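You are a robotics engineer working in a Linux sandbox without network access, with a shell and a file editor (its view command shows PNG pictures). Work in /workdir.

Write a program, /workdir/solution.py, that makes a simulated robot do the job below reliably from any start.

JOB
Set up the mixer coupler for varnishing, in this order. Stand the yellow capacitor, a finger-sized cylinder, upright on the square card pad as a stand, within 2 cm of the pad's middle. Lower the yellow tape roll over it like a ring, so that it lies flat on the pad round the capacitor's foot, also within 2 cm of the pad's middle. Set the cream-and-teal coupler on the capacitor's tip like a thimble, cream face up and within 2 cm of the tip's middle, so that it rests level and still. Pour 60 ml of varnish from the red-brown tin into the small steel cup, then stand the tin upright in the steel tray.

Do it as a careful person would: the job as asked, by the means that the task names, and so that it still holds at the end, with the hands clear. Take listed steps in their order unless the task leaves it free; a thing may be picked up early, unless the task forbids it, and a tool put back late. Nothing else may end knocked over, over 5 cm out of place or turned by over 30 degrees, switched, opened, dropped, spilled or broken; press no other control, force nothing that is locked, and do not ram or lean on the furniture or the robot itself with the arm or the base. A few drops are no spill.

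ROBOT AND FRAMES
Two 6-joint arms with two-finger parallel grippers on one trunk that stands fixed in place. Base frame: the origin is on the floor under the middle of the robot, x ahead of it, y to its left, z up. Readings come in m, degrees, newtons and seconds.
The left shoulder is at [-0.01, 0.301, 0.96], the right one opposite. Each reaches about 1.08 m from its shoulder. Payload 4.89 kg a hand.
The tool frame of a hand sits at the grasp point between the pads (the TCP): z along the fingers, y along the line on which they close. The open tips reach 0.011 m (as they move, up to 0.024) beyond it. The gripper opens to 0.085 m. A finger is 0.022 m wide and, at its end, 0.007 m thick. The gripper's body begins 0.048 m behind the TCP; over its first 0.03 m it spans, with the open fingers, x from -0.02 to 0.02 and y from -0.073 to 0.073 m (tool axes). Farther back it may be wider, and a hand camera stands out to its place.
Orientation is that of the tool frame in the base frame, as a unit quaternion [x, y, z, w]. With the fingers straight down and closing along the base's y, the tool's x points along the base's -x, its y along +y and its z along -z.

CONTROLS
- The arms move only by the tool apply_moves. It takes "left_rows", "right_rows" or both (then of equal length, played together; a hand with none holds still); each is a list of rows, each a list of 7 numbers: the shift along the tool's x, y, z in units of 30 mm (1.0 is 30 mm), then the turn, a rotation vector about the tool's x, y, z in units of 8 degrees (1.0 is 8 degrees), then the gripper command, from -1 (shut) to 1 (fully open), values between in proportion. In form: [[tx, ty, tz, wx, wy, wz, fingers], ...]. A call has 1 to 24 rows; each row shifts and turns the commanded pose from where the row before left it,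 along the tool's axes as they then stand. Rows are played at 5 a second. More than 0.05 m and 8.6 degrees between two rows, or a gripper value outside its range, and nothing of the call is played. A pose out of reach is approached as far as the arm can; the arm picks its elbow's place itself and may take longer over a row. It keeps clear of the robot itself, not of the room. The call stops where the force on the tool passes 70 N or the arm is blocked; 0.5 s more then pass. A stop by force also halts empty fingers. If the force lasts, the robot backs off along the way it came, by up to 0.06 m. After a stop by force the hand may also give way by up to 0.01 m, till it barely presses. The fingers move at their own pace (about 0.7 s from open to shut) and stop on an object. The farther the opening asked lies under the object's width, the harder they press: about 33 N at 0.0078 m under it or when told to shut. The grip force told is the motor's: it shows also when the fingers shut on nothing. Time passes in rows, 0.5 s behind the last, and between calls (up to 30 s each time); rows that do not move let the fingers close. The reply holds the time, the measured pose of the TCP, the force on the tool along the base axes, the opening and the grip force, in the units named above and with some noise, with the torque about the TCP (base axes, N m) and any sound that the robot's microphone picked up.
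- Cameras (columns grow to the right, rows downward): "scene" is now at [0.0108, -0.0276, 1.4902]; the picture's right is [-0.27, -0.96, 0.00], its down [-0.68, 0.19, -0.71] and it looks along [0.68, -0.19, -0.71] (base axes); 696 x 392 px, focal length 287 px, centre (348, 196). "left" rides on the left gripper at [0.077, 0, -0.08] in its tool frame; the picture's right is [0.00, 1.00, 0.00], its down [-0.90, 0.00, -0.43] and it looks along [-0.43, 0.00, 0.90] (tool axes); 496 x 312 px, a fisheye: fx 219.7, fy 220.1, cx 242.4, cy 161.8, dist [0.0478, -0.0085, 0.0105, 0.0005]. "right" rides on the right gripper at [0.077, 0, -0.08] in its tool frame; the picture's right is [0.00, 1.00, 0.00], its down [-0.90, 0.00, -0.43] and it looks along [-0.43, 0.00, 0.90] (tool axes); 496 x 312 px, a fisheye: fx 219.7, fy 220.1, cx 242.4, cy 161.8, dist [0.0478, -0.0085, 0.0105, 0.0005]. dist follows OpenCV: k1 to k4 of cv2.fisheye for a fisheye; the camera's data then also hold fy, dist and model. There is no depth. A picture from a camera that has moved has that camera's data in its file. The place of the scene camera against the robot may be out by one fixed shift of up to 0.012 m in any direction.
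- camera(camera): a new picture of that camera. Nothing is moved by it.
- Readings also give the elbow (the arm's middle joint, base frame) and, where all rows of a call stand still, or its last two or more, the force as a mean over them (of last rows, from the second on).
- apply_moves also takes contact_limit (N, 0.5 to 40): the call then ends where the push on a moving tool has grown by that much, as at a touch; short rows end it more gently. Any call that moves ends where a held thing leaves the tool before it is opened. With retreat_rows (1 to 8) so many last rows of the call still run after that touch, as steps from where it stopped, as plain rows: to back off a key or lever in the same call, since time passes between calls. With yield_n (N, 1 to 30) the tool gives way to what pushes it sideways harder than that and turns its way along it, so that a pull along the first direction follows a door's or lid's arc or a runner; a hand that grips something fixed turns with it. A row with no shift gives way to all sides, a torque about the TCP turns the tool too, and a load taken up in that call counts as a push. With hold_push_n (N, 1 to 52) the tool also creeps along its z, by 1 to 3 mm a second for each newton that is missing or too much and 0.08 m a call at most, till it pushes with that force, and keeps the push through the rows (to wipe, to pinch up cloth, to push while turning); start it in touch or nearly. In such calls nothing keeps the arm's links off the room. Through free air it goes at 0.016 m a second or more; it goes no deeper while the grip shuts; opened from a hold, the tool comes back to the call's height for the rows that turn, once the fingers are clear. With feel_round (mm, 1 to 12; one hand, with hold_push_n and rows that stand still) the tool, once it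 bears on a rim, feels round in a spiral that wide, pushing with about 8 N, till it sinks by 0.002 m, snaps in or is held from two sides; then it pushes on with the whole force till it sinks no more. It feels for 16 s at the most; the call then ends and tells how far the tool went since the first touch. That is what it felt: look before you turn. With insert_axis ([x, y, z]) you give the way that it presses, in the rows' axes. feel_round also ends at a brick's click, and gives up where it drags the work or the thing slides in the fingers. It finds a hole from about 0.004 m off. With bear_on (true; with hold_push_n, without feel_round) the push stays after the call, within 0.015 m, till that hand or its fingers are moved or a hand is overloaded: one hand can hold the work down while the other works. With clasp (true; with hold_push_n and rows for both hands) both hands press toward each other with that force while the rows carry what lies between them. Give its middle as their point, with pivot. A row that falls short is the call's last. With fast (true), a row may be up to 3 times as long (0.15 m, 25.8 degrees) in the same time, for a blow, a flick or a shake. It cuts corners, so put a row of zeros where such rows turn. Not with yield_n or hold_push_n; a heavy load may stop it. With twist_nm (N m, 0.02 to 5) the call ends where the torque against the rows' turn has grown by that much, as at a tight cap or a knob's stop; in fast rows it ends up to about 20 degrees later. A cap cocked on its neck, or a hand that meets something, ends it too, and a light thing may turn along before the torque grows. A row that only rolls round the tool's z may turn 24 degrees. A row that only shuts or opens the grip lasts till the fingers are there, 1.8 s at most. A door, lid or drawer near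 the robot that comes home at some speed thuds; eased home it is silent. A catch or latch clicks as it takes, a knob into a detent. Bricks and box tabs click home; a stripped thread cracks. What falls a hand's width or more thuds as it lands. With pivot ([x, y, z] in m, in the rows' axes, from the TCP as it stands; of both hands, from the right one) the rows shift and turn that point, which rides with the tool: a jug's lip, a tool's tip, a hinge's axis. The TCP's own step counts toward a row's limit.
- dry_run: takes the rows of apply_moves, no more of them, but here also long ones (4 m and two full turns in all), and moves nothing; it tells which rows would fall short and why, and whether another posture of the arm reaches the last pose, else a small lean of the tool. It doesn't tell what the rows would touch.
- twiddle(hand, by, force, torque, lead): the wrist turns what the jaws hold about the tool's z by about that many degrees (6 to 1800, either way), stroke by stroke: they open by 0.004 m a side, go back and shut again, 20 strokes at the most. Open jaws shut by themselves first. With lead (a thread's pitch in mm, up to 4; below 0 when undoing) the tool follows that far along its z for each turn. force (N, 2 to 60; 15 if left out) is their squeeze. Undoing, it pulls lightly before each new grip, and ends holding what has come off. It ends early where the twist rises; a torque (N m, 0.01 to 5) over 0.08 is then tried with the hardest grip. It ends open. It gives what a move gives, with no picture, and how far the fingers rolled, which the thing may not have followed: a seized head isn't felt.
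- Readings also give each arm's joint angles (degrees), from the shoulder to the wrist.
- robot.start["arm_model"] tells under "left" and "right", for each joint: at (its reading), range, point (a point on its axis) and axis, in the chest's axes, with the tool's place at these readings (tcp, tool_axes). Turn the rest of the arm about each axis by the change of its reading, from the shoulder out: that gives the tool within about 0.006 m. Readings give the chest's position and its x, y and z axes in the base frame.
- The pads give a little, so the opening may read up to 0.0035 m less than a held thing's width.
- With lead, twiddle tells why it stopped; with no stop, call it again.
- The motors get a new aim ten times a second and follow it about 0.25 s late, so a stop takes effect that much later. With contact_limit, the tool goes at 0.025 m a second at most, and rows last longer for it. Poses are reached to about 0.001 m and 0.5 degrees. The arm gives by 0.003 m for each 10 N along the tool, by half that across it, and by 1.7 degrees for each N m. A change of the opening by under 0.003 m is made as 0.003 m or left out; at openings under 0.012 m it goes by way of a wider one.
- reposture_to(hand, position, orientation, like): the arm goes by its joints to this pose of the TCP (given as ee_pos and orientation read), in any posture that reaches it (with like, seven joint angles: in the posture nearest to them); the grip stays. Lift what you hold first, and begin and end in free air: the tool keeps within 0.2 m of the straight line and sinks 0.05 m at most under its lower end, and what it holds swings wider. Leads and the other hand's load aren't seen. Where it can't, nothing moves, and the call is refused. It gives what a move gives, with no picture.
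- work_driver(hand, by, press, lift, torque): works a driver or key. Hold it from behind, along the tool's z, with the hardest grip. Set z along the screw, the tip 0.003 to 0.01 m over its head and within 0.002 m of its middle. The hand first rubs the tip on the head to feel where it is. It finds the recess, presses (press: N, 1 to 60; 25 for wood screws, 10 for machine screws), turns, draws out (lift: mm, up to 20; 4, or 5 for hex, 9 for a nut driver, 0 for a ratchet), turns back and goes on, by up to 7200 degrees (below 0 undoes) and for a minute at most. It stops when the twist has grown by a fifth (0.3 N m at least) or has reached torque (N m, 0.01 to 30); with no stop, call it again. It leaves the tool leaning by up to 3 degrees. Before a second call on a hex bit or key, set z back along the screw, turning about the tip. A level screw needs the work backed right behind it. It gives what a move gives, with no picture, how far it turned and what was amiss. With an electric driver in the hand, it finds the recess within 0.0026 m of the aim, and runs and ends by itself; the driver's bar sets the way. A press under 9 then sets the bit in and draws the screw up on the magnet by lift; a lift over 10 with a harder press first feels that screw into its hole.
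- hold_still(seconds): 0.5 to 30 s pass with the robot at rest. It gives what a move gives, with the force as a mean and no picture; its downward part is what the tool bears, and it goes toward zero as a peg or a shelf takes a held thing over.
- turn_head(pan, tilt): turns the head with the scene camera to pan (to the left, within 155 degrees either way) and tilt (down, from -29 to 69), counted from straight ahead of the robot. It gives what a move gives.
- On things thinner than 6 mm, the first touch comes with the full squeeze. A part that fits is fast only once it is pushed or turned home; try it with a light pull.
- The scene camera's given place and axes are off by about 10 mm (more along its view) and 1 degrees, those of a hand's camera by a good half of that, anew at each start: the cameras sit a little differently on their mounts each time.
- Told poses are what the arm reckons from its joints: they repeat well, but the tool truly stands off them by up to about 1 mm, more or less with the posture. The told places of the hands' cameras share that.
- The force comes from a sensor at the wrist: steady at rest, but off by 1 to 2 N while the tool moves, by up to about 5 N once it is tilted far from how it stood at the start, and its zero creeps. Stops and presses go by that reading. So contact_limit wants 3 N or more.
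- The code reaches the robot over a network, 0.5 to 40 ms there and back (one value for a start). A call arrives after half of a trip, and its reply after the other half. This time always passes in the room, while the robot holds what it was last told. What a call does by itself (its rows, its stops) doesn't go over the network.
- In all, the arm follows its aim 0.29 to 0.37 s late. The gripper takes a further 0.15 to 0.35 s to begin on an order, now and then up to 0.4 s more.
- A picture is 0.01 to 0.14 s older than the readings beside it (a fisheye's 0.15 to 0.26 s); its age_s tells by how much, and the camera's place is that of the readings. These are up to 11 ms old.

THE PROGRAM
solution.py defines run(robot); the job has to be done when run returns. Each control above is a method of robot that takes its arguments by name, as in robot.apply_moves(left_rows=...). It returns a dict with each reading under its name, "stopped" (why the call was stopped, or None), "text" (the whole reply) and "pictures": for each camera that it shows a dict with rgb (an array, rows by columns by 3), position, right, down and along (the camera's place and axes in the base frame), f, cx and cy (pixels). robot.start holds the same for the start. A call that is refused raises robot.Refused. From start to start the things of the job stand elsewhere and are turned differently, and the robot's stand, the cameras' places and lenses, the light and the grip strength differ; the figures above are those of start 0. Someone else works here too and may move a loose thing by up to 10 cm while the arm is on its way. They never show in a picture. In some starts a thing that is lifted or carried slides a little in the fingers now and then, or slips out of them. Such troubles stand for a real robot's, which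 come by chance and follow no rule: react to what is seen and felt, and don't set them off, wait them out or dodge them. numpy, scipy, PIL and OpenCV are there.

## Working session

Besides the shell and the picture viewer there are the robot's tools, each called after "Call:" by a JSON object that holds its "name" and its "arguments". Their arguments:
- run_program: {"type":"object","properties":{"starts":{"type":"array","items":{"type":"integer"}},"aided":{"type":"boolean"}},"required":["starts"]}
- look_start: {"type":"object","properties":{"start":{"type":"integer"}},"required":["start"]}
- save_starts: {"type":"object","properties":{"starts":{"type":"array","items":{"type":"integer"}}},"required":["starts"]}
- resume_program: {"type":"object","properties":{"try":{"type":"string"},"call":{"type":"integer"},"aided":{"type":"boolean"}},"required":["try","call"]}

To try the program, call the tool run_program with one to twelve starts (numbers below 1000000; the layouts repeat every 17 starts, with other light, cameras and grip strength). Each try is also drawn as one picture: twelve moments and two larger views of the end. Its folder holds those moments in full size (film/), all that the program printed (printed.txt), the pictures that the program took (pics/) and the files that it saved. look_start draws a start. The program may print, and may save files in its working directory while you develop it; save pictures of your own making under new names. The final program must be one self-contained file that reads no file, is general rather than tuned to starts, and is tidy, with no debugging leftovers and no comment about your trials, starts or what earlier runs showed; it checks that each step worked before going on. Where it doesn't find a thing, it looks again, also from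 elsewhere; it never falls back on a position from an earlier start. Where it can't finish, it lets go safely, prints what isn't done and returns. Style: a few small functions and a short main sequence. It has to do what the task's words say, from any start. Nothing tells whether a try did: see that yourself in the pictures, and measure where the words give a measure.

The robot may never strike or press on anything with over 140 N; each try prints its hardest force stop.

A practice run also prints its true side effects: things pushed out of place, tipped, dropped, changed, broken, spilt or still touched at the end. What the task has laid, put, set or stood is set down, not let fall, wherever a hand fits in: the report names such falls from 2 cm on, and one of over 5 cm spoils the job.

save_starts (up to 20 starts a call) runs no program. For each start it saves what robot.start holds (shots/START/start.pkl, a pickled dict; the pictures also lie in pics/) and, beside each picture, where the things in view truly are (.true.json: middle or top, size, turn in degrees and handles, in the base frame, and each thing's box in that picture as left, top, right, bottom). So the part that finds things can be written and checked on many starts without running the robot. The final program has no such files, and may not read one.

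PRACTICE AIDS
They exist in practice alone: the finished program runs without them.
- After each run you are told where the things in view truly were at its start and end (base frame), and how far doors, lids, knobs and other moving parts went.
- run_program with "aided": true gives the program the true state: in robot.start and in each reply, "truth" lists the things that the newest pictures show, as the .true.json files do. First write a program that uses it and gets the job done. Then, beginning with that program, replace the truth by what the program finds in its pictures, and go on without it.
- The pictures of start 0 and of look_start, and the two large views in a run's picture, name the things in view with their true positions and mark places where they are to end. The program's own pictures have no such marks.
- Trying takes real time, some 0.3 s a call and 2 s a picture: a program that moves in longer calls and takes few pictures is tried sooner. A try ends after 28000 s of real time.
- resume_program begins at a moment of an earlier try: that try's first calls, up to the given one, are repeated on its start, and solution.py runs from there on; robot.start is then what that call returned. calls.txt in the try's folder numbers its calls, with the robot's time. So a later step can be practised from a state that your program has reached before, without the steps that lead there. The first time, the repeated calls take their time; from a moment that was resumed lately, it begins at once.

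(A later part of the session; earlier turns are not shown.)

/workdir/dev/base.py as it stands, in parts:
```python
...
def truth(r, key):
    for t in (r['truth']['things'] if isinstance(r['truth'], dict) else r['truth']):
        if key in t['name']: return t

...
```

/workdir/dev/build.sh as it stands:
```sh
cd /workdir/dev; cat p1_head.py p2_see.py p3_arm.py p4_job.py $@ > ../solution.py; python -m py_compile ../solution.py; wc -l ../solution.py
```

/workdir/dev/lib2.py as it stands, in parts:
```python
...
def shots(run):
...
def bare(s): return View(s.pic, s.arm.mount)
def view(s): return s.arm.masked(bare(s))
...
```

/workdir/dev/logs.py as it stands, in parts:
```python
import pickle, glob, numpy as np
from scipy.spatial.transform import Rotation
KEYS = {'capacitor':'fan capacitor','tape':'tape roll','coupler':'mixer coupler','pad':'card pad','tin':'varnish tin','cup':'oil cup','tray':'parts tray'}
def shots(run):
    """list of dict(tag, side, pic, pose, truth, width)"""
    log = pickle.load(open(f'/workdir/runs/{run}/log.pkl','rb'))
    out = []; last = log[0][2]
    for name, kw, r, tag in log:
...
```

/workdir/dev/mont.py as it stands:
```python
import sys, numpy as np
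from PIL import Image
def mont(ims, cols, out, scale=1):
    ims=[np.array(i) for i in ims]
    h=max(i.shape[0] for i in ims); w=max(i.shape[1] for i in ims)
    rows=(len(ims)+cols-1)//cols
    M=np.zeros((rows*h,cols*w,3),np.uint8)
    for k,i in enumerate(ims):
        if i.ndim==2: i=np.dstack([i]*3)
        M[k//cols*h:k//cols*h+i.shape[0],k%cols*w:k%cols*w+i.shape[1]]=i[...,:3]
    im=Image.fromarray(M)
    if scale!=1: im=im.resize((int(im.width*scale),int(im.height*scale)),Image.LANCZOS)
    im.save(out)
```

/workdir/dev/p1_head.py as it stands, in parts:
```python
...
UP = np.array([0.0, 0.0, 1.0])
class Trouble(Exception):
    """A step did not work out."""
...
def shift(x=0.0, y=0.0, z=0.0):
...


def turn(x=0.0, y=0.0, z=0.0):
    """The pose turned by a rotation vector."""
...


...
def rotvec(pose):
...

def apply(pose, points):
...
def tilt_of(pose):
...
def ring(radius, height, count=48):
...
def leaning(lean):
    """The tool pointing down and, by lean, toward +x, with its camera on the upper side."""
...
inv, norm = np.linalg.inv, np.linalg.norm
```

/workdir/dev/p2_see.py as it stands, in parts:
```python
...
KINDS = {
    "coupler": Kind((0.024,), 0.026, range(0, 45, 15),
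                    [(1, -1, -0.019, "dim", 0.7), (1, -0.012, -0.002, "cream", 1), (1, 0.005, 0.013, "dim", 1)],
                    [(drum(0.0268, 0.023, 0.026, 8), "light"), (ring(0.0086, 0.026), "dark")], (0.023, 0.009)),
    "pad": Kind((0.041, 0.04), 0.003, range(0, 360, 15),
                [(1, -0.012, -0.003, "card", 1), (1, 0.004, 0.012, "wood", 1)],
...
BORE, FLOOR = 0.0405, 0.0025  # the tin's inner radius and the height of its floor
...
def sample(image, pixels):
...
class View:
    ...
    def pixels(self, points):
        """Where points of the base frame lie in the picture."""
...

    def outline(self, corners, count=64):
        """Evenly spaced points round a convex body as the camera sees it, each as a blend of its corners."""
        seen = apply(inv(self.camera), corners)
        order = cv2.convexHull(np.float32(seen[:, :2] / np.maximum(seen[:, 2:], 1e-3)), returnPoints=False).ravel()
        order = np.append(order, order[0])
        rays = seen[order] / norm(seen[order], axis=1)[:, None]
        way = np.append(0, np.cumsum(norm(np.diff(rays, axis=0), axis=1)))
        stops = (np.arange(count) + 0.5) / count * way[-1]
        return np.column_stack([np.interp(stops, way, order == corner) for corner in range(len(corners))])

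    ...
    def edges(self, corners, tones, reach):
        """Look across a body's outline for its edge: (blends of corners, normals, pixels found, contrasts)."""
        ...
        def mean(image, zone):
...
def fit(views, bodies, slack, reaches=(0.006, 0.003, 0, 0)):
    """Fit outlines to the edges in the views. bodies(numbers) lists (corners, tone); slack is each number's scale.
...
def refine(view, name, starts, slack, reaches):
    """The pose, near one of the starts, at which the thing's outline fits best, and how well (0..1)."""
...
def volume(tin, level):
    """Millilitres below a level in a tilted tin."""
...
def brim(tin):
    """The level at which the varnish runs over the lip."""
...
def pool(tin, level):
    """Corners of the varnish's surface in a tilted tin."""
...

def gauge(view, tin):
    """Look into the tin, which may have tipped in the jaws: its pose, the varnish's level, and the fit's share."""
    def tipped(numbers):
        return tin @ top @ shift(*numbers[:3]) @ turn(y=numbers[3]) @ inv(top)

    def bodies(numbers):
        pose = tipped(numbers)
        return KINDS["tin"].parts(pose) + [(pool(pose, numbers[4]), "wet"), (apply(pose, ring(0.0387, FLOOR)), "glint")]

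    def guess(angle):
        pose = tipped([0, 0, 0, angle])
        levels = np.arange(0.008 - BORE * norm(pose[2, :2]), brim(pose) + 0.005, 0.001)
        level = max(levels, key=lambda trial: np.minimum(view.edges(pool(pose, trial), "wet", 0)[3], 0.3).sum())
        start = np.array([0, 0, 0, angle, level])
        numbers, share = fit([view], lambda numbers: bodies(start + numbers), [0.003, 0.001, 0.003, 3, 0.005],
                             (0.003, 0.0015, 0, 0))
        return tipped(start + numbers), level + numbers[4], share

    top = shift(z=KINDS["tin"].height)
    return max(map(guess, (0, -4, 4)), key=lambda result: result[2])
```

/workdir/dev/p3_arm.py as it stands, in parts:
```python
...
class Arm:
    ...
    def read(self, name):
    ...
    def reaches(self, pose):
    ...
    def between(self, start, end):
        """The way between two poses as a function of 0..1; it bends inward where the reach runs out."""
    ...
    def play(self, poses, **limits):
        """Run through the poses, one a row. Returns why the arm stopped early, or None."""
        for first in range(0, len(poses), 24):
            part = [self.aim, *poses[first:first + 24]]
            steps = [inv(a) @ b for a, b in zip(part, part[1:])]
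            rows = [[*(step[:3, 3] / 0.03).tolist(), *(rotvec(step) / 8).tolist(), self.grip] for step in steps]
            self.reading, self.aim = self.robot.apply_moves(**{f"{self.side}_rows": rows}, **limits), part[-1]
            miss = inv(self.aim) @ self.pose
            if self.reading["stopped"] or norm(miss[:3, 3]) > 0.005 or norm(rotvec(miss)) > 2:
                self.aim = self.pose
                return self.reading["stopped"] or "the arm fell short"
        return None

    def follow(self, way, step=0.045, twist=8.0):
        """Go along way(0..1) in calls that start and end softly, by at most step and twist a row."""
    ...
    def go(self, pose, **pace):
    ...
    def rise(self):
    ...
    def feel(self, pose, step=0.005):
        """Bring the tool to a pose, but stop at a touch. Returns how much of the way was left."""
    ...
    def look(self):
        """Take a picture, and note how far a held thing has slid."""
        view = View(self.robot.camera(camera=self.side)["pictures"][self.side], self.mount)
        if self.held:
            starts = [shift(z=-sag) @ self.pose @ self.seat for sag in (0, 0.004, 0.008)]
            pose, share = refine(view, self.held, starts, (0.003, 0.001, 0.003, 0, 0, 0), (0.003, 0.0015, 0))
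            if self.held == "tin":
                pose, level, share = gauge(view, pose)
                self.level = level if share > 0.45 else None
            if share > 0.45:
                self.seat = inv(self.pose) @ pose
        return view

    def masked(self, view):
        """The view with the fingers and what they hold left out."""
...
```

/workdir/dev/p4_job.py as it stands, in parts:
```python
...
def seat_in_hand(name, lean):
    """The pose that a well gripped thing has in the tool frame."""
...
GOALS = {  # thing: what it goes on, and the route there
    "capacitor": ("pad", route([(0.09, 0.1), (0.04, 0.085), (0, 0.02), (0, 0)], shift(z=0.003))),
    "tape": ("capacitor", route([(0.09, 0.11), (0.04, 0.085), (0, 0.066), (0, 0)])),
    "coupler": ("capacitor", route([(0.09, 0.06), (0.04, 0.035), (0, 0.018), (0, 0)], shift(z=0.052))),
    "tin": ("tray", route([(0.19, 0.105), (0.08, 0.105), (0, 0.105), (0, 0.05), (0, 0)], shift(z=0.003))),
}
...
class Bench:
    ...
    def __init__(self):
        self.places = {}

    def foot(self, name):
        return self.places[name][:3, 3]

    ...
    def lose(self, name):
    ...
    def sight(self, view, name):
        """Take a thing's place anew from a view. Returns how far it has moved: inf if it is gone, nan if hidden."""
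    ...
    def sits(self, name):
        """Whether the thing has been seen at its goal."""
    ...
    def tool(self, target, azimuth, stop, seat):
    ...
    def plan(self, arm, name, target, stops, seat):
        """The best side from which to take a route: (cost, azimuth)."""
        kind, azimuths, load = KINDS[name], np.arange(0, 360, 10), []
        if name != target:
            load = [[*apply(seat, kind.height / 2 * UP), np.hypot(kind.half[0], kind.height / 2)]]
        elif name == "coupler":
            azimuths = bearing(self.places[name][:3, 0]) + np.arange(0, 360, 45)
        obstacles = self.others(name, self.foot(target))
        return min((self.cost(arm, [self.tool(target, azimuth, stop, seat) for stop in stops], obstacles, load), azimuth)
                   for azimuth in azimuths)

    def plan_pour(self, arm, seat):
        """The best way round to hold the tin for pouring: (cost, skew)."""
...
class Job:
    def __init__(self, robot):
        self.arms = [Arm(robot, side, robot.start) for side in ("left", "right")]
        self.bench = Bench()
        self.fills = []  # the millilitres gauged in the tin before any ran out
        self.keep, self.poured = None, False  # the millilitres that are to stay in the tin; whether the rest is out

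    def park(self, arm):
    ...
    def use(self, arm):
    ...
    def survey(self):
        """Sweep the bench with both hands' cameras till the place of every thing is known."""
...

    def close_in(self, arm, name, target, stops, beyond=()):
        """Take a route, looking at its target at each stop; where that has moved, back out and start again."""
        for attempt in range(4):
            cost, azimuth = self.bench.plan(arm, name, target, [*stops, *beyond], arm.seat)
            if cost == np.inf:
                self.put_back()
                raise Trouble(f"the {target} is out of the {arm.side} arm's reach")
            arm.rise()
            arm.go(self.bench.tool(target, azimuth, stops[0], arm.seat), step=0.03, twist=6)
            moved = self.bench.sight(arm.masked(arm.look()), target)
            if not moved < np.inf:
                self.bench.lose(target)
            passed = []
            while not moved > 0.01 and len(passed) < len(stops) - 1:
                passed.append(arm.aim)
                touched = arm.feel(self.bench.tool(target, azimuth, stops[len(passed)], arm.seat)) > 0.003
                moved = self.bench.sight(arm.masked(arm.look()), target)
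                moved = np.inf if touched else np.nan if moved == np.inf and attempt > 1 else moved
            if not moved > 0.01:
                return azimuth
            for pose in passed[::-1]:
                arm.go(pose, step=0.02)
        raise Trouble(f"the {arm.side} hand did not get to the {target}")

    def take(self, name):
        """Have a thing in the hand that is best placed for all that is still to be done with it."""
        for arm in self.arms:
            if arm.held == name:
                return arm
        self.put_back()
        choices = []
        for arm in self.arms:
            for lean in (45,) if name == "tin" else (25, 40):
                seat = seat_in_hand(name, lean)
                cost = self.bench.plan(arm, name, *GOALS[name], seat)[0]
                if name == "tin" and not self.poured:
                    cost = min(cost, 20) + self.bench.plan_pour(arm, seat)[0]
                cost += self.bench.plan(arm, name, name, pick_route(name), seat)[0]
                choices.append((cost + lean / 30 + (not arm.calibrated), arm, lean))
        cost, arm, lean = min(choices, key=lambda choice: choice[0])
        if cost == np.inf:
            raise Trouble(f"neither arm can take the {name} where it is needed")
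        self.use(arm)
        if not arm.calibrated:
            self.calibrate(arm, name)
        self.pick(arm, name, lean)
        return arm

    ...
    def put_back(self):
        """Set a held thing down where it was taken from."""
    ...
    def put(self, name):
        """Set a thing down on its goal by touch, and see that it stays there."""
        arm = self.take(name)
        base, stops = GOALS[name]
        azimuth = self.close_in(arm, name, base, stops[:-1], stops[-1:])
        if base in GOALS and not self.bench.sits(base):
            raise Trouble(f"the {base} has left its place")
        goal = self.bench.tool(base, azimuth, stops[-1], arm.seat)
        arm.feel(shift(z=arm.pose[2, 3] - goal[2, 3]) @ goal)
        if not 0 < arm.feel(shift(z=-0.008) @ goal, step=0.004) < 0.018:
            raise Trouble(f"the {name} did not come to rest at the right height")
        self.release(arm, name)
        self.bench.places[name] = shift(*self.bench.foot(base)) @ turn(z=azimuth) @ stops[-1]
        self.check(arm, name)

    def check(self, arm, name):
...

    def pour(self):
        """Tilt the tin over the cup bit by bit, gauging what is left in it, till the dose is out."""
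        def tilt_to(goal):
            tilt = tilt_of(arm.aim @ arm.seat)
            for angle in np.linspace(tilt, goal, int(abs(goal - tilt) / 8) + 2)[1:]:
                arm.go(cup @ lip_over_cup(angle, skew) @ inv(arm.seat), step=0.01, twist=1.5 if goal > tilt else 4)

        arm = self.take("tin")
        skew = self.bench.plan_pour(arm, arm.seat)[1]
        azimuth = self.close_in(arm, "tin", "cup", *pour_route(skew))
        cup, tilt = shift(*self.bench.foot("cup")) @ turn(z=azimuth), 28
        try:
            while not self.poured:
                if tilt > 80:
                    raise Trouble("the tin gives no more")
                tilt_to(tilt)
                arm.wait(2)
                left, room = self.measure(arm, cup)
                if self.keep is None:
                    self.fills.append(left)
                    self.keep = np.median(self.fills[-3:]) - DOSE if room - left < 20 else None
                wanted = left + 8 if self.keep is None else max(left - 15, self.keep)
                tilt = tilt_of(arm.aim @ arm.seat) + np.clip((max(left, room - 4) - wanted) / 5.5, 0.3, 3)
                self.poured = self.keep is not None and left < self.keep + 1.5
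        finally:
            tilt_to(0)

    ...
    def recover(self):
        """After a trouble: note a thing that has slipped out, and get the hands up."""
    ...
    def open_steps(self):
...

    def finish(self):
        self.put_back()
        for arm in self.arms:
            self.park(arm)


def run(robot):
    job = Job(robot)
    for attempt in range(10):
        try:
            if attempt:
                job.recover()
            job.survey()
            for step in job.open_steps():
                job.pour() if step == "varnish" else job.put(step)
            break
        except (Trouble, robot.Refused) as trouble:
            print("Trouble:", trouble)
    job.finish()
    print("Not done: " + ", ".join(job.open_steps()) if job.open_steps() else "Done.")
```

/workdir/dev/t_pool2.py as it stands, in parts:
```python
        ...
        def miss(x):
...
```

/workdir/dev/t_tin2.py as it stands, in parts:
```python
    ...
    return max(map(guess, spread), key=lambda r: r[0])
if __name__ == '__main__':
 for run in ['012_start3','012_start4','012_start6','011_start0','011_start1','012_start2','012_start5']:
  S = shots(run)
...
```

View /tmp/m.png

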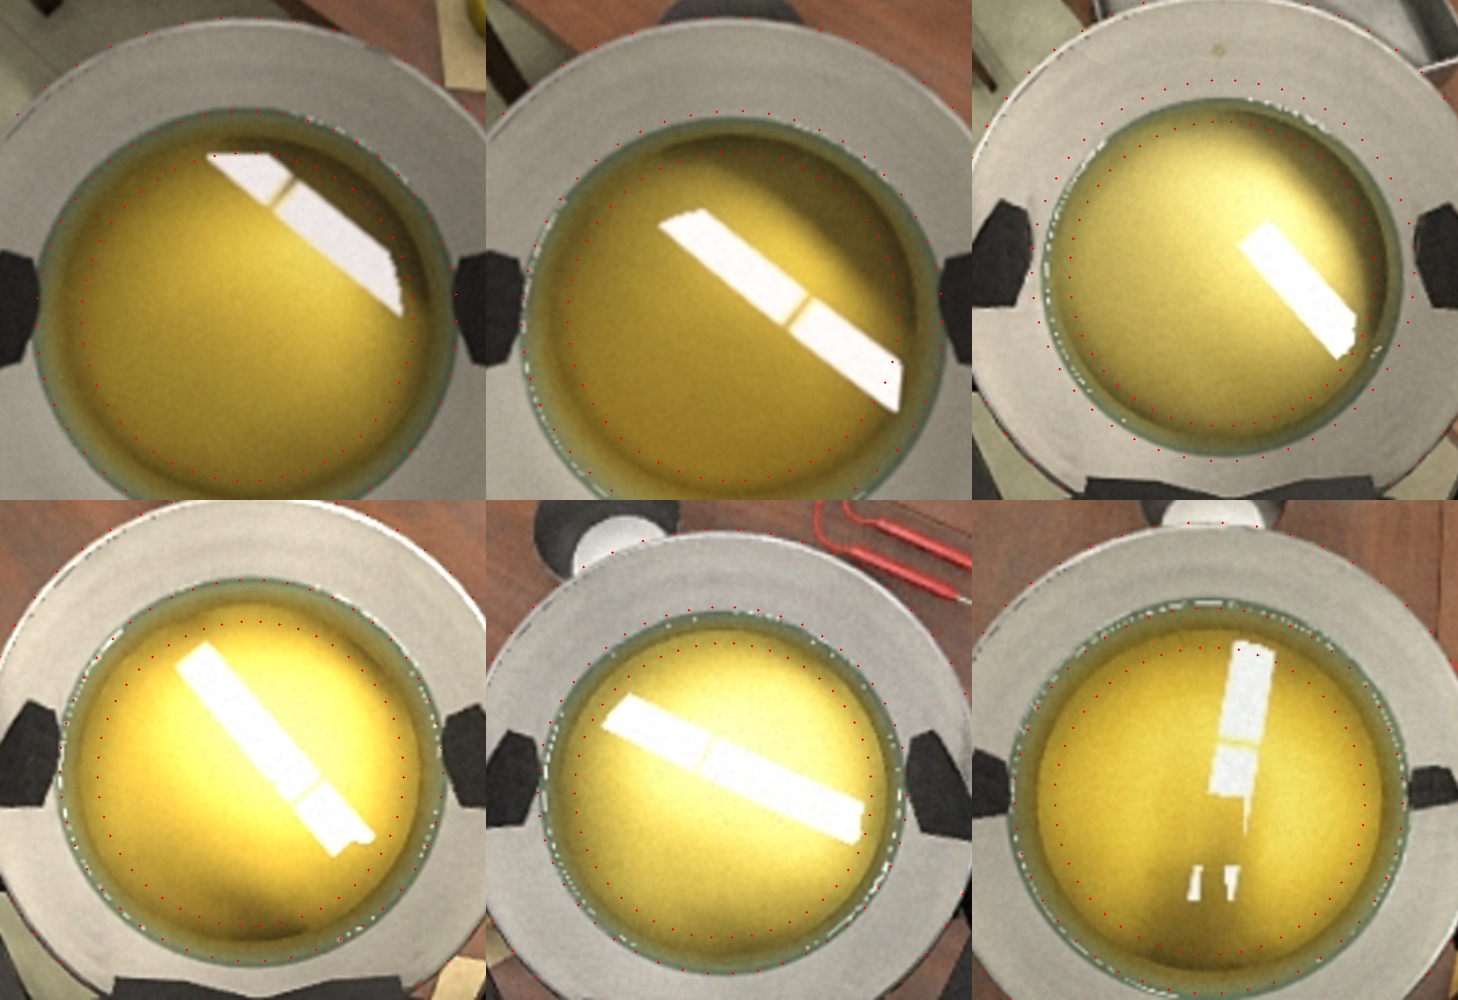

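View /tmp/m0.png

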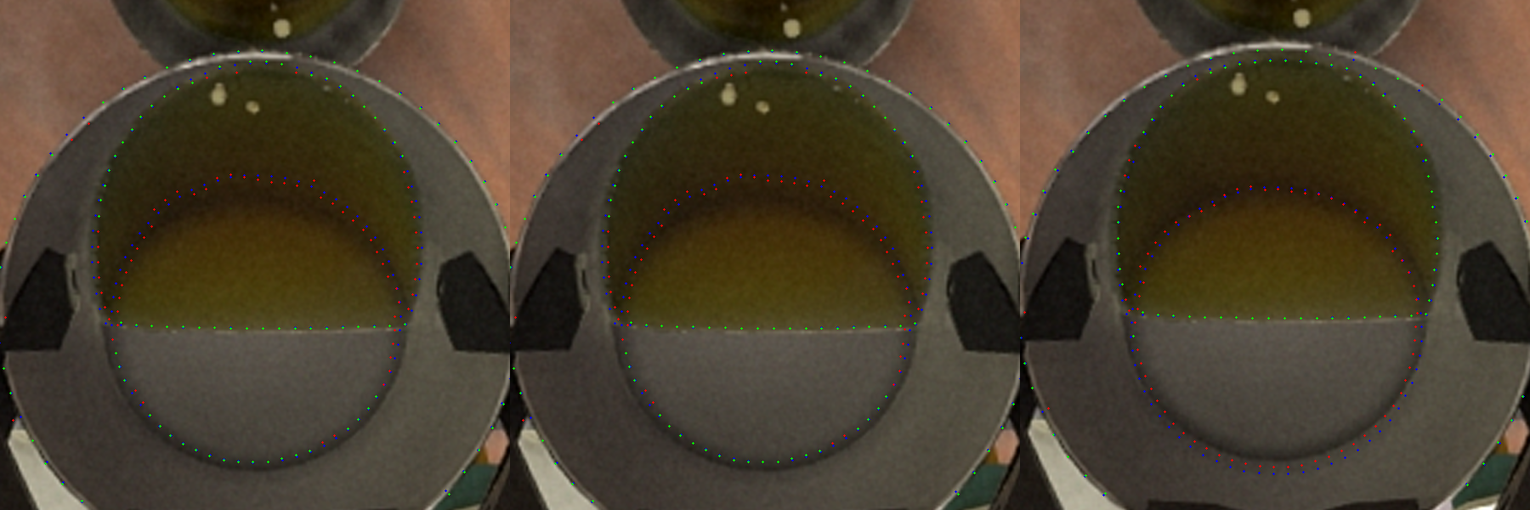

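```bash
cd /workdir/dev; cat > t_tin3.py <<'E'
from lib2 import *
from multiprocessing import Pool
cv2.setNumThreads(1)
def dry(tin, level, R=.0387):
    corners, uphill = ring(R, 0), tin[2, :2]
    depths = level - corners[:, :2] @ uphill
    corners[:, :2] += np.outer(np.maximum(depths, 0), uphill) / (uphill @ uphill + 1e-9)
    return apply(tin, corners + FLOOR * UP)
def gauge2(view, tin, tone, floor, bonus, spread):
    def tipped(numbers):
        return tin @ top @ shift(*numbers[:3]) @ turn(y=numbers[3]) @ inv(top)
    def guess(angle):
        def bodies(numbers):
            pose = tipped(start + numbers); lev = level + numbers[4]
            parts = KINDS["tin"].parts(pose) + [(pool(pose, lev), tone)]
            if floor == 'all' or floor == 'tilted' and tilt_of(tin) > 20 or floor == 'bare' and bare_: parts.append((apply(pose, ring(0.0387, FLOOR)), "glint"))
            if floor == 'dry' and bare_: parts.append((dry(pose, lev), "glint"))
            return parts
        pose = tipped([0,0,0,angle])
        levels = np.arange(0.008 - BORE * norm(pose[2, :2]), brim(pose) + 0.005, 0.001)
        level = max(levels, key=lambda trial: np.minimum(view.edges(pool(pose, trial), "wet", 0)[3], 0.3).sum())
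        start = np.array([0,0,0,angle,level])
        numbers, share = fit([view], bodies, [0.003, 0.001, 0.003, 3, 0.005], (0.003, 0.0015, 0, 0))
        return share + bonus*(angle == 0), tipped(start+numbers), level+numbers[4]
    top = shift(z=KINDS["tin"].height); bare_ = tilt_of(tin) > 43
    return max(map(guess, spread), key=lambda r: r[0])
VAR = [('wet','all',.04,(0,-4,4)),('wet shade','tilted',.04,(0,-4,4)),('wet shade','bare',.04,(0,-4,4)),('wet shade','dry',.04,(0,-4,4)),('wet shade','bare',0,(0,)),('wet','dry',.04,(0,-4,4))]
def one(run):
    S = shots(run); out = []
    for k, var in enumerate(VAR):
        seat = None
        for i,s in S.items():
            if s.arm.held != 'tin': seat = None; continue
            if seat is None: seat = seat_in_hand('tin',45)
            v = bare(s); P = s.arm.pose
            q, sh = refine(v, 'tin', [shift(z=-sag) @ P @ seat for sag in (0,.004,.008)], (.003,.001,.003,0,0,0), (.003,.0015,0))
            sh, q, lev = gauge2(v, q, *var); seat = inv(P) @ q; t = s.truth['tin']
            out.append((k, run, i, t['tilt'], tilt_of(q), sh, volume(q,lev), volume(q,brim(q))))
    return out
if __name__ == '__main__':
    runs = ['012_start3','012_start4','011_start0']+[f'014_start{i}' for i in (7,8,10,12,13,14,15)]
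    with Pool(2) as p: R = sum(p.map(one, runs), [])
    pickle.dump(R, open('/tmp/tin3.pkl','wb'))
    for k, var in enumerate(VAR):
        line = str(var)
        for lo, hi in ((0,20),(20,43),(43,90)):
            e = np.array([r[4]-r[3] for r in R if r[0]==k and lo <= r[3] < hi]); sh = [r[5] for r in R if r[0]==k and lo <= r[3] < hi]
            line += f' | n{len(e)} mean {e.mean():.1f} sd {e.std():.1f} max {abs(e).max():.1f} share {min(sh):.2f}'
        print(line)
E
time python t_tin3.py
```

```text
('wet', 'all', 0.04, (0, -4, 4)) | n88 mean 0.3 sd 1.3 max 4.8 share 0.55 | n51 mean 0.5 sd 0.7 max 2.3 share 0.57 | n67 mean -0.2 sd 0.4 max 1.2 share 0.59
('wet shade', 'tilted', 0.04, (0, -4, 4)) | n88 mean 1.2 sd 2.5 max 9.2 share 0.76 | n51 mean 0.6 sd 0.8 max 2.3 share 0.64 | n67 mean -0.2 sd 0.3 max 1.1 share 0.60
('wet shade', 'bare', 0.04, (0, -4, 4)) | n88 mean 1.2 sd 2.5 max 9.2 share 0.79 | n51 mean 0.4 sd 0.6 max 1.9 share 0.67 | n67 mean -0.2 sd 0.3 max 1.1 share 0.60
('wet shade', 'dry', 0.04, (0, -4, 4)) | n88 mean 1.2 sd 2.5 max 9.2 share 0.76 | n51 mean 0.4 sd 0.6 max 1.9 share 0.69 | n67 mean -0.2 sd 0.3 max 1.2 share 0.70
('wet shade', 'bare', 0, (0,)) | n88 mean 0.6 sd 1.2 max 3.7 share 0.70 | n51 mean 0.4 sd 0.6 max 1.9 share 0.63 | n67 mean -0.2 sd 0.3 max 1.1 share 0.56
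('wet', 'dry', 0.04, (0, -4, 4)) | n88 mean 0.6 sd 1.4 max 5.2 share 0.75 | n51 mean 0.3 sd 0.7 max 1.9 share 0.69 | n67 mean -0.2 sd 0.4 max 1.3 share 0.69
real	2m48.993s
user	4m58.443s
sys	0m1.684s
```

```bash
cd /workdir/dev; sed -i "s/^VAR = .*/VAR = [('wet shade','dry',0,(0,)),('wet','dry',0,(0,)),('wet shade','tilted',0,(0,)),('wet shade','all',0,(0,))]/; s/for i in (7,8,10,12,13,14,15)\]/for i in (3,4,7,8,9,10,11,12,13,14,15,16)]/" t_tin3.py; cat >> t_tin3.py <<'E'
    for run in runs:
        print(run, ' '.join(f'{r[3]}:{r[4]-r[3]:+.0f}({r[6]:.0f})' for r in R if r[0]==0 and r[1]==run and r[3]<20))
    for k in (0,1):
      for run in runs[::2]:
        print(run, ' '.join(f'{r[6]:.0f}/{r[7]:.0f}' for r in R if r[0]==k and r[1]==run and r[3]>20))
E
time python t_tin3.py
```

```text
('wet shade', 'dry', 0, (0,)) | n129 mean 0.4 sd 1.2 max 3.7 share 0.69 | n81 mean 0.5 sd 0.6 max 1.9 share 0.69 | n93 mean -0.3 sd 0.3 max 1.2 share 0.65
('wet', 'dry', 0, (0,)) | n129 mean 0.4 sd 1.1 max 3.7 share 0.67 | n81 mean 0.4 sd 0.6 max 1.9 share 0.63 | n93 mean -0.3 sd 0.4 max 1.3 share 0.67
('wet shade', 'tilted', 0, (0,)) | n129 mean 0.4 sd 1.2 max 3.7 share 0.69 | n81 mean 0.6 sd 0.7 max 2.2 share 0.52 | n93 mean -0.3 sd 0.3 max 1.1 share 0.56
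('wet shade', 'all', 0, (0,)) | n129 mean 0.2 sd 1.2 max 7.9 share 0.49 | n81 mean 0.6 sd 0.7 max 2.5 share 0.57 | n93 mean -0.3 sd 0.3 max 1.1 share 0.56
012_start3 4:-3(136) 4:-1(119) 7:-0(121) 7:-0(121) 10:+2(61) 1:+2(81) 1:+0(64) 1:-1(61) 1:-1(63)
012_start4 0:+2(117) 0:+1(124) 0:+0(122) 0:+0(124) 6:-0(102) 0:+3(84) 0:+2(85) 1:+2(89) 0:+4(90) 1:+2(89) 1:+2(91)
011_start0 0:+3(118) 0:+3(115) 0:+3(126) 0:+1(92) 0:+0(66) 3:+1(70) 3:+1(68) 3:+1(69)
014_start3 0:+2(92) 1:+0(100) 1:+1(104) 2:-2(106) 4:-1(99) 0:+2(77) 1:+1(85) 1:-1(89)
014_start4 0:+1(115) 4:-2(125) 2:-1(122) 0:+1(122) 4:-0(99) 1:-0(100) 1:-1(99) 1:+0(101)
014_start7 0:+1(86) 1:-0(86) 0:+1(85) 0:+0(87) 0:+0(73) 0:+0(71) 0:+0(70) 0:+0(70)
014_start8 0:+1(133) 1:-1(132) 1:-0(134) 1:-1(135) 1:-0(70) 0:+0(71) 0:+0(70) 0:+0(71)
014_start9 0:+1(130) 0:+1(131) 4:+0(128) 1:-1(132) 1:-0(134) 1:-0(74) 0:+0(74) 0:+1(73) 0:+1(72)
014_start10 0:+2(102) 8:+2(120) 14:+3(121) 1:-1(104) 3:+1(110) 3:-1(120) 8:-1(119) 0:+1(87) 1:-0(86) 1:+1(62) 1:-1(82)
014_start11 0:+0(110) 0:+0(111) 1:-0(102) 1:-0(109) 0:+2(62) 1:-1(46) 0:+0(47) 1:-0(52)
014_start12 0:+1(121) 4:+4(93) 4:+1(128) 0:+0(125) 1:+1(68) 0:+0(67) 0:+0(66) 0:+0(65)
014_start13 0:+1(83) 1:-1(85) 1:-1(86) 1:-1(88) 0:+1(72) 1:-0(73) 0:+2(67) 0:+2(56)
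014_start14 0:+1(116) 1:+1(114) 1:-1(116) 3:-1(108) 3:-1(117) 6:+0(56) 2:+2(83) 1:+1(89) 0:+2(85)
014_start15 0:+0(129) 2:-0(119) 0:+1(111) 1:-1(118) 1:-0(66) 1:-1(70) 1:+0(83) 1:+0(82)
014_start16 0:+1(125) 1:-1(126) 1:-0(126) 0:+0(125) 1:-1(68) 0:+0(65) 1:-0(62) 1:+0(63)
012_start3 147/241 145/224 150/231 147/215 144/196 142/180 147/154 144/150 135/131 132/131 128/128 121/120 117/119 117/116 111/107 104/105 98/93 98/95 94/91 94/91 90/90
011_start0 161/207 160/191 162/169 158/153 145/140 133/129 121/117 109/105 99/96 97/95
014_start4 151/232 154/216 151/202 154/185 151/167 152/153 142/139 127/123 112/108 99/95 92/89
014_start8 161/202 162/187 164/175 159/156 148/144 131/127 117/113 103/100
014_start10 136/231 139/208 141/195 142/180 140/159 142/143 131/128 118/115 105/101 91/89 86/83 80/78
014_start12 162/205 163/192 164/170 158/155 145/140 128/124 115/111 102/97 97/95
014_start14 144/221 142/201 143/186 143/170 143/150 139/136 124/121 111/108 97/98 86/84 83/83
014_start16 155/222 154/209 153/188 153/176 153/165 148/144 136/130 120/118 105/104 94/95
012_start3 147/241 145/224 150/231 147/216 144/197 142/180 147/155 138/148 135/130 132/131 128/128 120/119 117/119 117/115 111/107 104/104 98/93 98/95 94/91 94/91 90/90
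011_start0 161/207 160/192 162/171 158/155 145/140 133/129 121/117 109/105 99/97 97/95
014_start4 151/232 154/217 152/204 154/185 151/167 152/153 142/139 127/123 112/108 98/96 92/90
014_start8 161/202 161/187 164/175 159/155 148/145 131/127 117/112 102/101
014_start10 136/231 139/209 141/195 142/182 140/159 142/143 131/128 118/115 105/101 91/89 85/83 80/78
014_start12 162/205 163/192 164/170 158/155 145/140 128/124 115/111 102/97 97/95
014_start14 145/223 141/201 143/187 142/171 143/150 138/137 124/121 111/108 97/98 86/84 83/84
014_start16 156/222 154/209 153/188 153/176 153/165 148/145 136/130 120/118 105/103 94/95
real	1m13.623s
user	2m19.762s
sys	0m1.118s
```

```bash
cd /workdir/dev && python - <<'E'
s=open('p2_see.py').read()
a=s.index('def gauge(view, tin):')
s=s[:a]+'''def dry_floor(tin, level):
    """Corners of the part of a tilted tin's floor that lies above the varnish."""
    corners, uphill = ring(BORE - 0.0018, FLOOR), tin[2, :2]
    corners[:, :2] += np.outer(np.maximum(level - corners[:, :2] @ uphill, 0), uphill) / (uphill @ uphill)
    return apply(tin, corners)


def gauge(view, tin):
    """Look into the tin, which may have tipped in the jaws: its pose, the varnish's level, and the fit's share."""
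    def tipped(numbers):
        return tin @ top @ shift(*numbers[:3]) @ turn(y=numbers[3]) @ inv(top), level + numbers[4]

    def bodies(numbers):
        state = tipped(numbers)
        parts = KINDS["tin"].parts(state[0]) + [(pool(*state), "wet shade")]
        return parts + [(dry_floor(*state), "glint")] if level < -0.67 * lowest else parts

    top, lowest = shift(z=KINDS["tin"].height), -BORE * norm(tin[2, :2])
    level = max(np.arange(lowest + 0.008, brim(tin) + 0.005, 0.001),
                key=lambda trial: np.minimum(view.edges(pool(tin, trial), "wet", 0)[3], 0.3).sum())
    numbers, share = fit([view], bodies, [0.003, 0.001, 0.003, 3, 0.005], (0.003, 0.0015, 0, 0))
    return *tipped(numbers), share
'''
open('p2_see.py','w').write(s)
s=open('p3_arm.py').read()
s=s.replace("share > 0.45","share > 0.5")
s=s.replace('''            miss = inv(self.aim) @ self.pose
            if self.reading["stopped"] or norm(miss[:3, 3]) > 0.005 or norm(rotvec(miss)) > 2:
                self.aim = self.pose
                return self.reading["stopped"] or "the arm fell short"
''','''            miss = inv(self.aim) @ self.pose
            why = self.reading["stopped"] or (norm(miss[:3, 3]) > 0.01 or norm(rotvec(miss)) > 3) and "it fell short"
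            if why or norm(miss[:3, 3]) > 0.002:
                self.aim = self.pose
            if why:
                return why
''')
open('p3_arm.py','w').write(s)
E
cat > dry.py <<'E'


def _job_run(robot):
    job = Job(robot); arm = job.arms[0]; job.park(job.arms[1])
    def rows(poses):
        part = [arm.aim, *poses]; steps = [inv(a) @ b for a, b in zip(part, part[1:])]
        return [[*(step[:3, 3] / 0.03).tolist(), *(rotvec(step) / 8).tolist(), 1] for step in steps]
    first = True
    for x, y in ((.56, 0), (.5, 0), (.56, -.15), (.56, .15), (.56, .4)):
      for lean in (25, 45):
        line = ''
        for az in range(-180, 180, 20):
            pose = shift(x, y, .82) @ turn(z=az) @ leaning(lean)
            if not arm.reaches(pose): line += ' '; continue
            way = arm.between(arm.aim, shift(z=.1) @ pose)
            r = robot.dry_run(left_rows=rows([way(p) for p in np.linspace(0, 1, 7)[1:]] + [pose]))
            bad = 'short' in r['text'] and 'body' in r['text']
            if first or bad and first is False: print('D', {k: v for k, v in r.items() if k != 'truth'}); first = False if first else None
            line += 'B' if bad else '.' if len(r['text']) < 200 else 'x'
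        print('D', x, y, lean, line)
E
sh build.sh rec.py dry.py
```

```text
993 ../solution.py
```

Call:
{"name": "run_program", "arguments": {"starts": [10]}}

```text
start 10: the program ran to its end; ended at 4 s after 164 calls; force stops 0; side effects: none; picture: runs/015_start10/film.png
truly, at the start (base frame, m): 2.25 microfarad fan capacitor middle [0.791, -0.528, 0.786], turned -116.0 degrees; corrugated card pad middle [0.653, -0.087, 0.761], turned 98.0 degrees; insulating tape roll middle [0.631, -0.496, 0.769], turned -169.0 degrees; mixer coupler middle [0.768, -0.46, 0.773], turned -145.0 degrees; varnish tin middle [0.874, 0.231, 0.792], turned 7.0 degrees; steel oil cup middle [0.621, 0.06, 0.783], turned -48.0 degrees; steel parts tray middle [0.678, 0.478, 0.777], turned -151.0 degrees
truly, at the end (base frame, m): 2.25 microfarad fan capacitor middle [0.791, -0.528, 0.786], turned -116.0 degrees; corrugated card pad middle [0.653, -0.087, 0.761], turned 98.0 degrees; insulating tape roll middle [0.631, -0.496, 0.769], turned -169.0 degrees; mixer coupler middle [0.768, -0.46, 0.773], turned -145.0 degrees; varnish tin middle [0.874, 0.231, 0.792], turned 7.0 degrees; steel oil cup middle [0.621, 0.06, 0.783], turned -48.0 degrees; steel parts tray middle [0.678, 0.478, 0.777], turned -151.0 degrees
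D {'stopped': None, 'text': 'every row is in reach', 'every row is in reach': '', 'pictures': {}, 'dev': {'places': {}, 'arms': {'left': (array([[1., 0., 0., 0.],
D 0.56 0 25 ........ .........
D 0.56 0 45 .......  .........
D 0.5 0 25 .......  .........
D 0.5 0 45 .......  .........
D 0.56 -0.15 25 ....... ..........
D 0.56 -0.15 45 ....... ......    
D 0.56 0.15 25 ........ .........
D 0.56 0.15 45 ........ .........
D 0.56 0.4 25 .......... .......
D 0.56 0.4 45 .......... .......
```

```bash
cd /workdir/runs; grep -l "left the tool\|slipped" */calls.txt */printed.txt */out.txt 2>/dev/null; cd ../dev; cat > t_slip.py <<'E'
import pickle, glob, numpy as np
for f in sorted(glob.glob('/workdir/runs/00[789]*/log.pkl')):
    try: log=pickle.load(open(f,'rb'))
    except Exception as e: continue
    for i,e in enumerate(log):
        if len(e)>2 and isinstance(e[2],dict) and 'left the tool' in str(e[2].get('stopped'))+e[2].get('text',''):
            print(f,i,e[3] if len(e)>3 else '',e[2]['stopped'])
            for j in range(i-6,i+3):
                r=log[j][2]; t=[t for t in r.get('truth',[]) if 'tape' in t['name']]
                print('  ',j,log[j][0],r.get('time'),r.get('right_ee_pos'),r.get('right_gripper_width'),t and (t[0]['centre'],t[0]['tilt']), r.get('sound'))
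E
python t_slip.py
```

```text
009_start5/printed.txt
/workdir/runs/009_start5/log.pkl 72 lifted tape stopped in row 9 (right hand): the held thing left the tool; the commanded pose is now the measured one
   66 apply_moves 84.4 [0.7223, -0.4628, 0.7853] 0.0852 ([0.724, -0.457, 0.769], 0) None
   67 camera None None None ([0.724, -0.457, 0.769], 0) None
   68 apply_moves 86.9 [0.7222, -0.4628, 0.7854] 0.0508 ([0.725, -0.457, 0.769], 0) None
   69 camera None None None ([0.725, -0.457, 0.769], 0) None
   70 apply_moves 88.6 [0.7217, -0.4625, 0.8809] 0.0508 ([0.724, -0.457, 0.864], 0) None
   71 camera None None None ([0.724, -0.457, 0.864], 0) None
   72 apply_moves 91.0 [0.6966, -0.3135, 0.8765] 0.012 ([0.696, -0.418, 0.769], 0) NoneTraceback (most recent call last):
  File "/workdir/dev/t_slip.py", line 9, in <module>
    r=log[j][2]; t=[t for t in r.get('truth',[]) if 'tape' in t['name']]
      ~~~^^^
IndexError: list index out of range
```

```bash
cd /workdir/dev && python - <<'E'
s=open('p4_job.py').read()
s=s.replace('''        self.places = {}

''','''        self.places = {}
        self.blocked = []  # (target, azimuth) of the routes on which something was touched

''',1)
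s=s.replace('''        return min((self.cost(arm, [self.tool(target, azimuth, stop, seat) for stop in stops], obstacles, load), azimuth)
                   for azimuth in azimuths)
''','''        return min((self.cost(arm, [self.tool(target, azimuth, stop, seat) for stop in stops], obstacles, load)
                    + 2 * sum(at == target and abs((azimuth - side + 180) % 360 - 180) < 30 for at, side in self.blocked),
                    azimuth) for azimuth in azimuths)
''')
a=s.index('    def close_in('); b=s.index('    def take(')
s=s[:a]+'''    def seek(self, arm, name):
        """Look at a thing, if need be from other places too, before giving it up as lost. Returns how far it has moved."""
        for step in (None, (-0.02, 0.04, 0.03), (-0.02, -0.08, 0.02)):
            if step:
                arm.go(shift(*step) @ arm.aim, step=0.02)
            moved = self.bench.sight(arm.masked(arm.look()), name)
            if moved < np.inf:
                return moved
        self.bench.lose(name)

    def close_in(self, arm, name, target, stops, beyond=()):
        """Take a route, looking at its target at each stop; where that has moved, back out and start again."""
        for attempt in range(4):
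            cost, azimuth = self.bench.plan(arm, name, target, [*stops, *beyond], arm.seat)
            if cost == np.inf:
                self.put_back()
                raise Trouble(f"the {target} is out of the {arm.side} arm's reach")
            arm.rise()
            arm.go(self.bench.tool(target, azimuth, stops[0], arm.seat), step=0.03, twist=6)
            moved, passed = self.seek(arm, target), []
            while not moved > 0.01 and len(passed) < len(stops) - 1:
                passed.append(arm.aim)
                touched = arm.feel(self.bench.tool(target, azimuth, stops[len(passed)], arm.seat)) > 0.003
                moved = self.bench.sight(arm.masked(arm.look()), target)
                if touched:
                    self.bench.blocked.append((target, azimuth))
                moved = np.inf if touched else np.nan if moved == np.inf and attempt > 1 else moved
            if not moved > 0.01:
                return azimuth
            for pose in passed[::-1]:
                arm.go(pose, step=0.02)
        raise Trouble(f"the {arm.side} hand did not get to the {target}")

'''+s[b:]
a=s.index('        self.check(arm, name)\n'); b=s.index('    def pour(self)')
s=s[:a]+'''        self.lookouts[name] = arm, arm.aim
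        self.check(name)

    def check(self, name):
        """See, from where the hand left it, that a thing stands on its goal."""
        arm, lookout = self.lookouts[name]
        self.use(arm)
        arm.go(lookout)
        if name != "tin":
            self.seek(arm, name)
        elif not arm.look().share("yellow", apply(self.bench.places[name], ring(0.02, 0.03))) > 0.5:
            self.bench.lose(name)
        if name != "coupler":
            self.bench.sight(arm.masked(arm.look()), GOALS[name][0])
        if not self.bench.sits(name):
            raise Trouble(f"the {name} is off its place")

'''+s[b:]
s=s.replace("        self.fills = []","        self.lookouts = {}  # for each thing that has been set down, an arm and a pose that show it\n        self.fills = []")
a=s.index('    def finish(self)')
s=s[:a]+'''    def finish(self):
        self.put_back()
        for arm in self.arms:
            self.park(arm)


def persevere(job, work, tries):
    """Do some work; after a trouble, take it up again."""
    for attempt in range(tries):
        try:
            if attempt:
                job.recover()
            return work()
        except (Trouble, job.arms[0].robot.Refused) as trouble:
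            print("Trouble:", trouble)


def run(robot):
    def work():
        job.survey()
        for step in job.open_steps():
            job.pour() if step == "varnish" else job.put(step)
        job.check("coupler")

    job = Job(robot)
    persevere(job, work, 10)
    persevere(job, job.finish, 3)
    print("Not done: " + ", ".join(job.open_steps()) if job.open_steps() else "Done.")
'''
open('p4_job.py','w').write(s)
s=open('p2_see.py').read()
s=s.replace('''    def outline(self, corners, count=64):''','''    def share(self, colour, points):
        return float(sample(self.colours[colour], self.pixels(points)[None]).mean())

    def outline(self, corners, count=64):''')
open('p2_see.py','w').write(s)
E
sh build.sh rec.py
```

```text
997 ../solution.py
```

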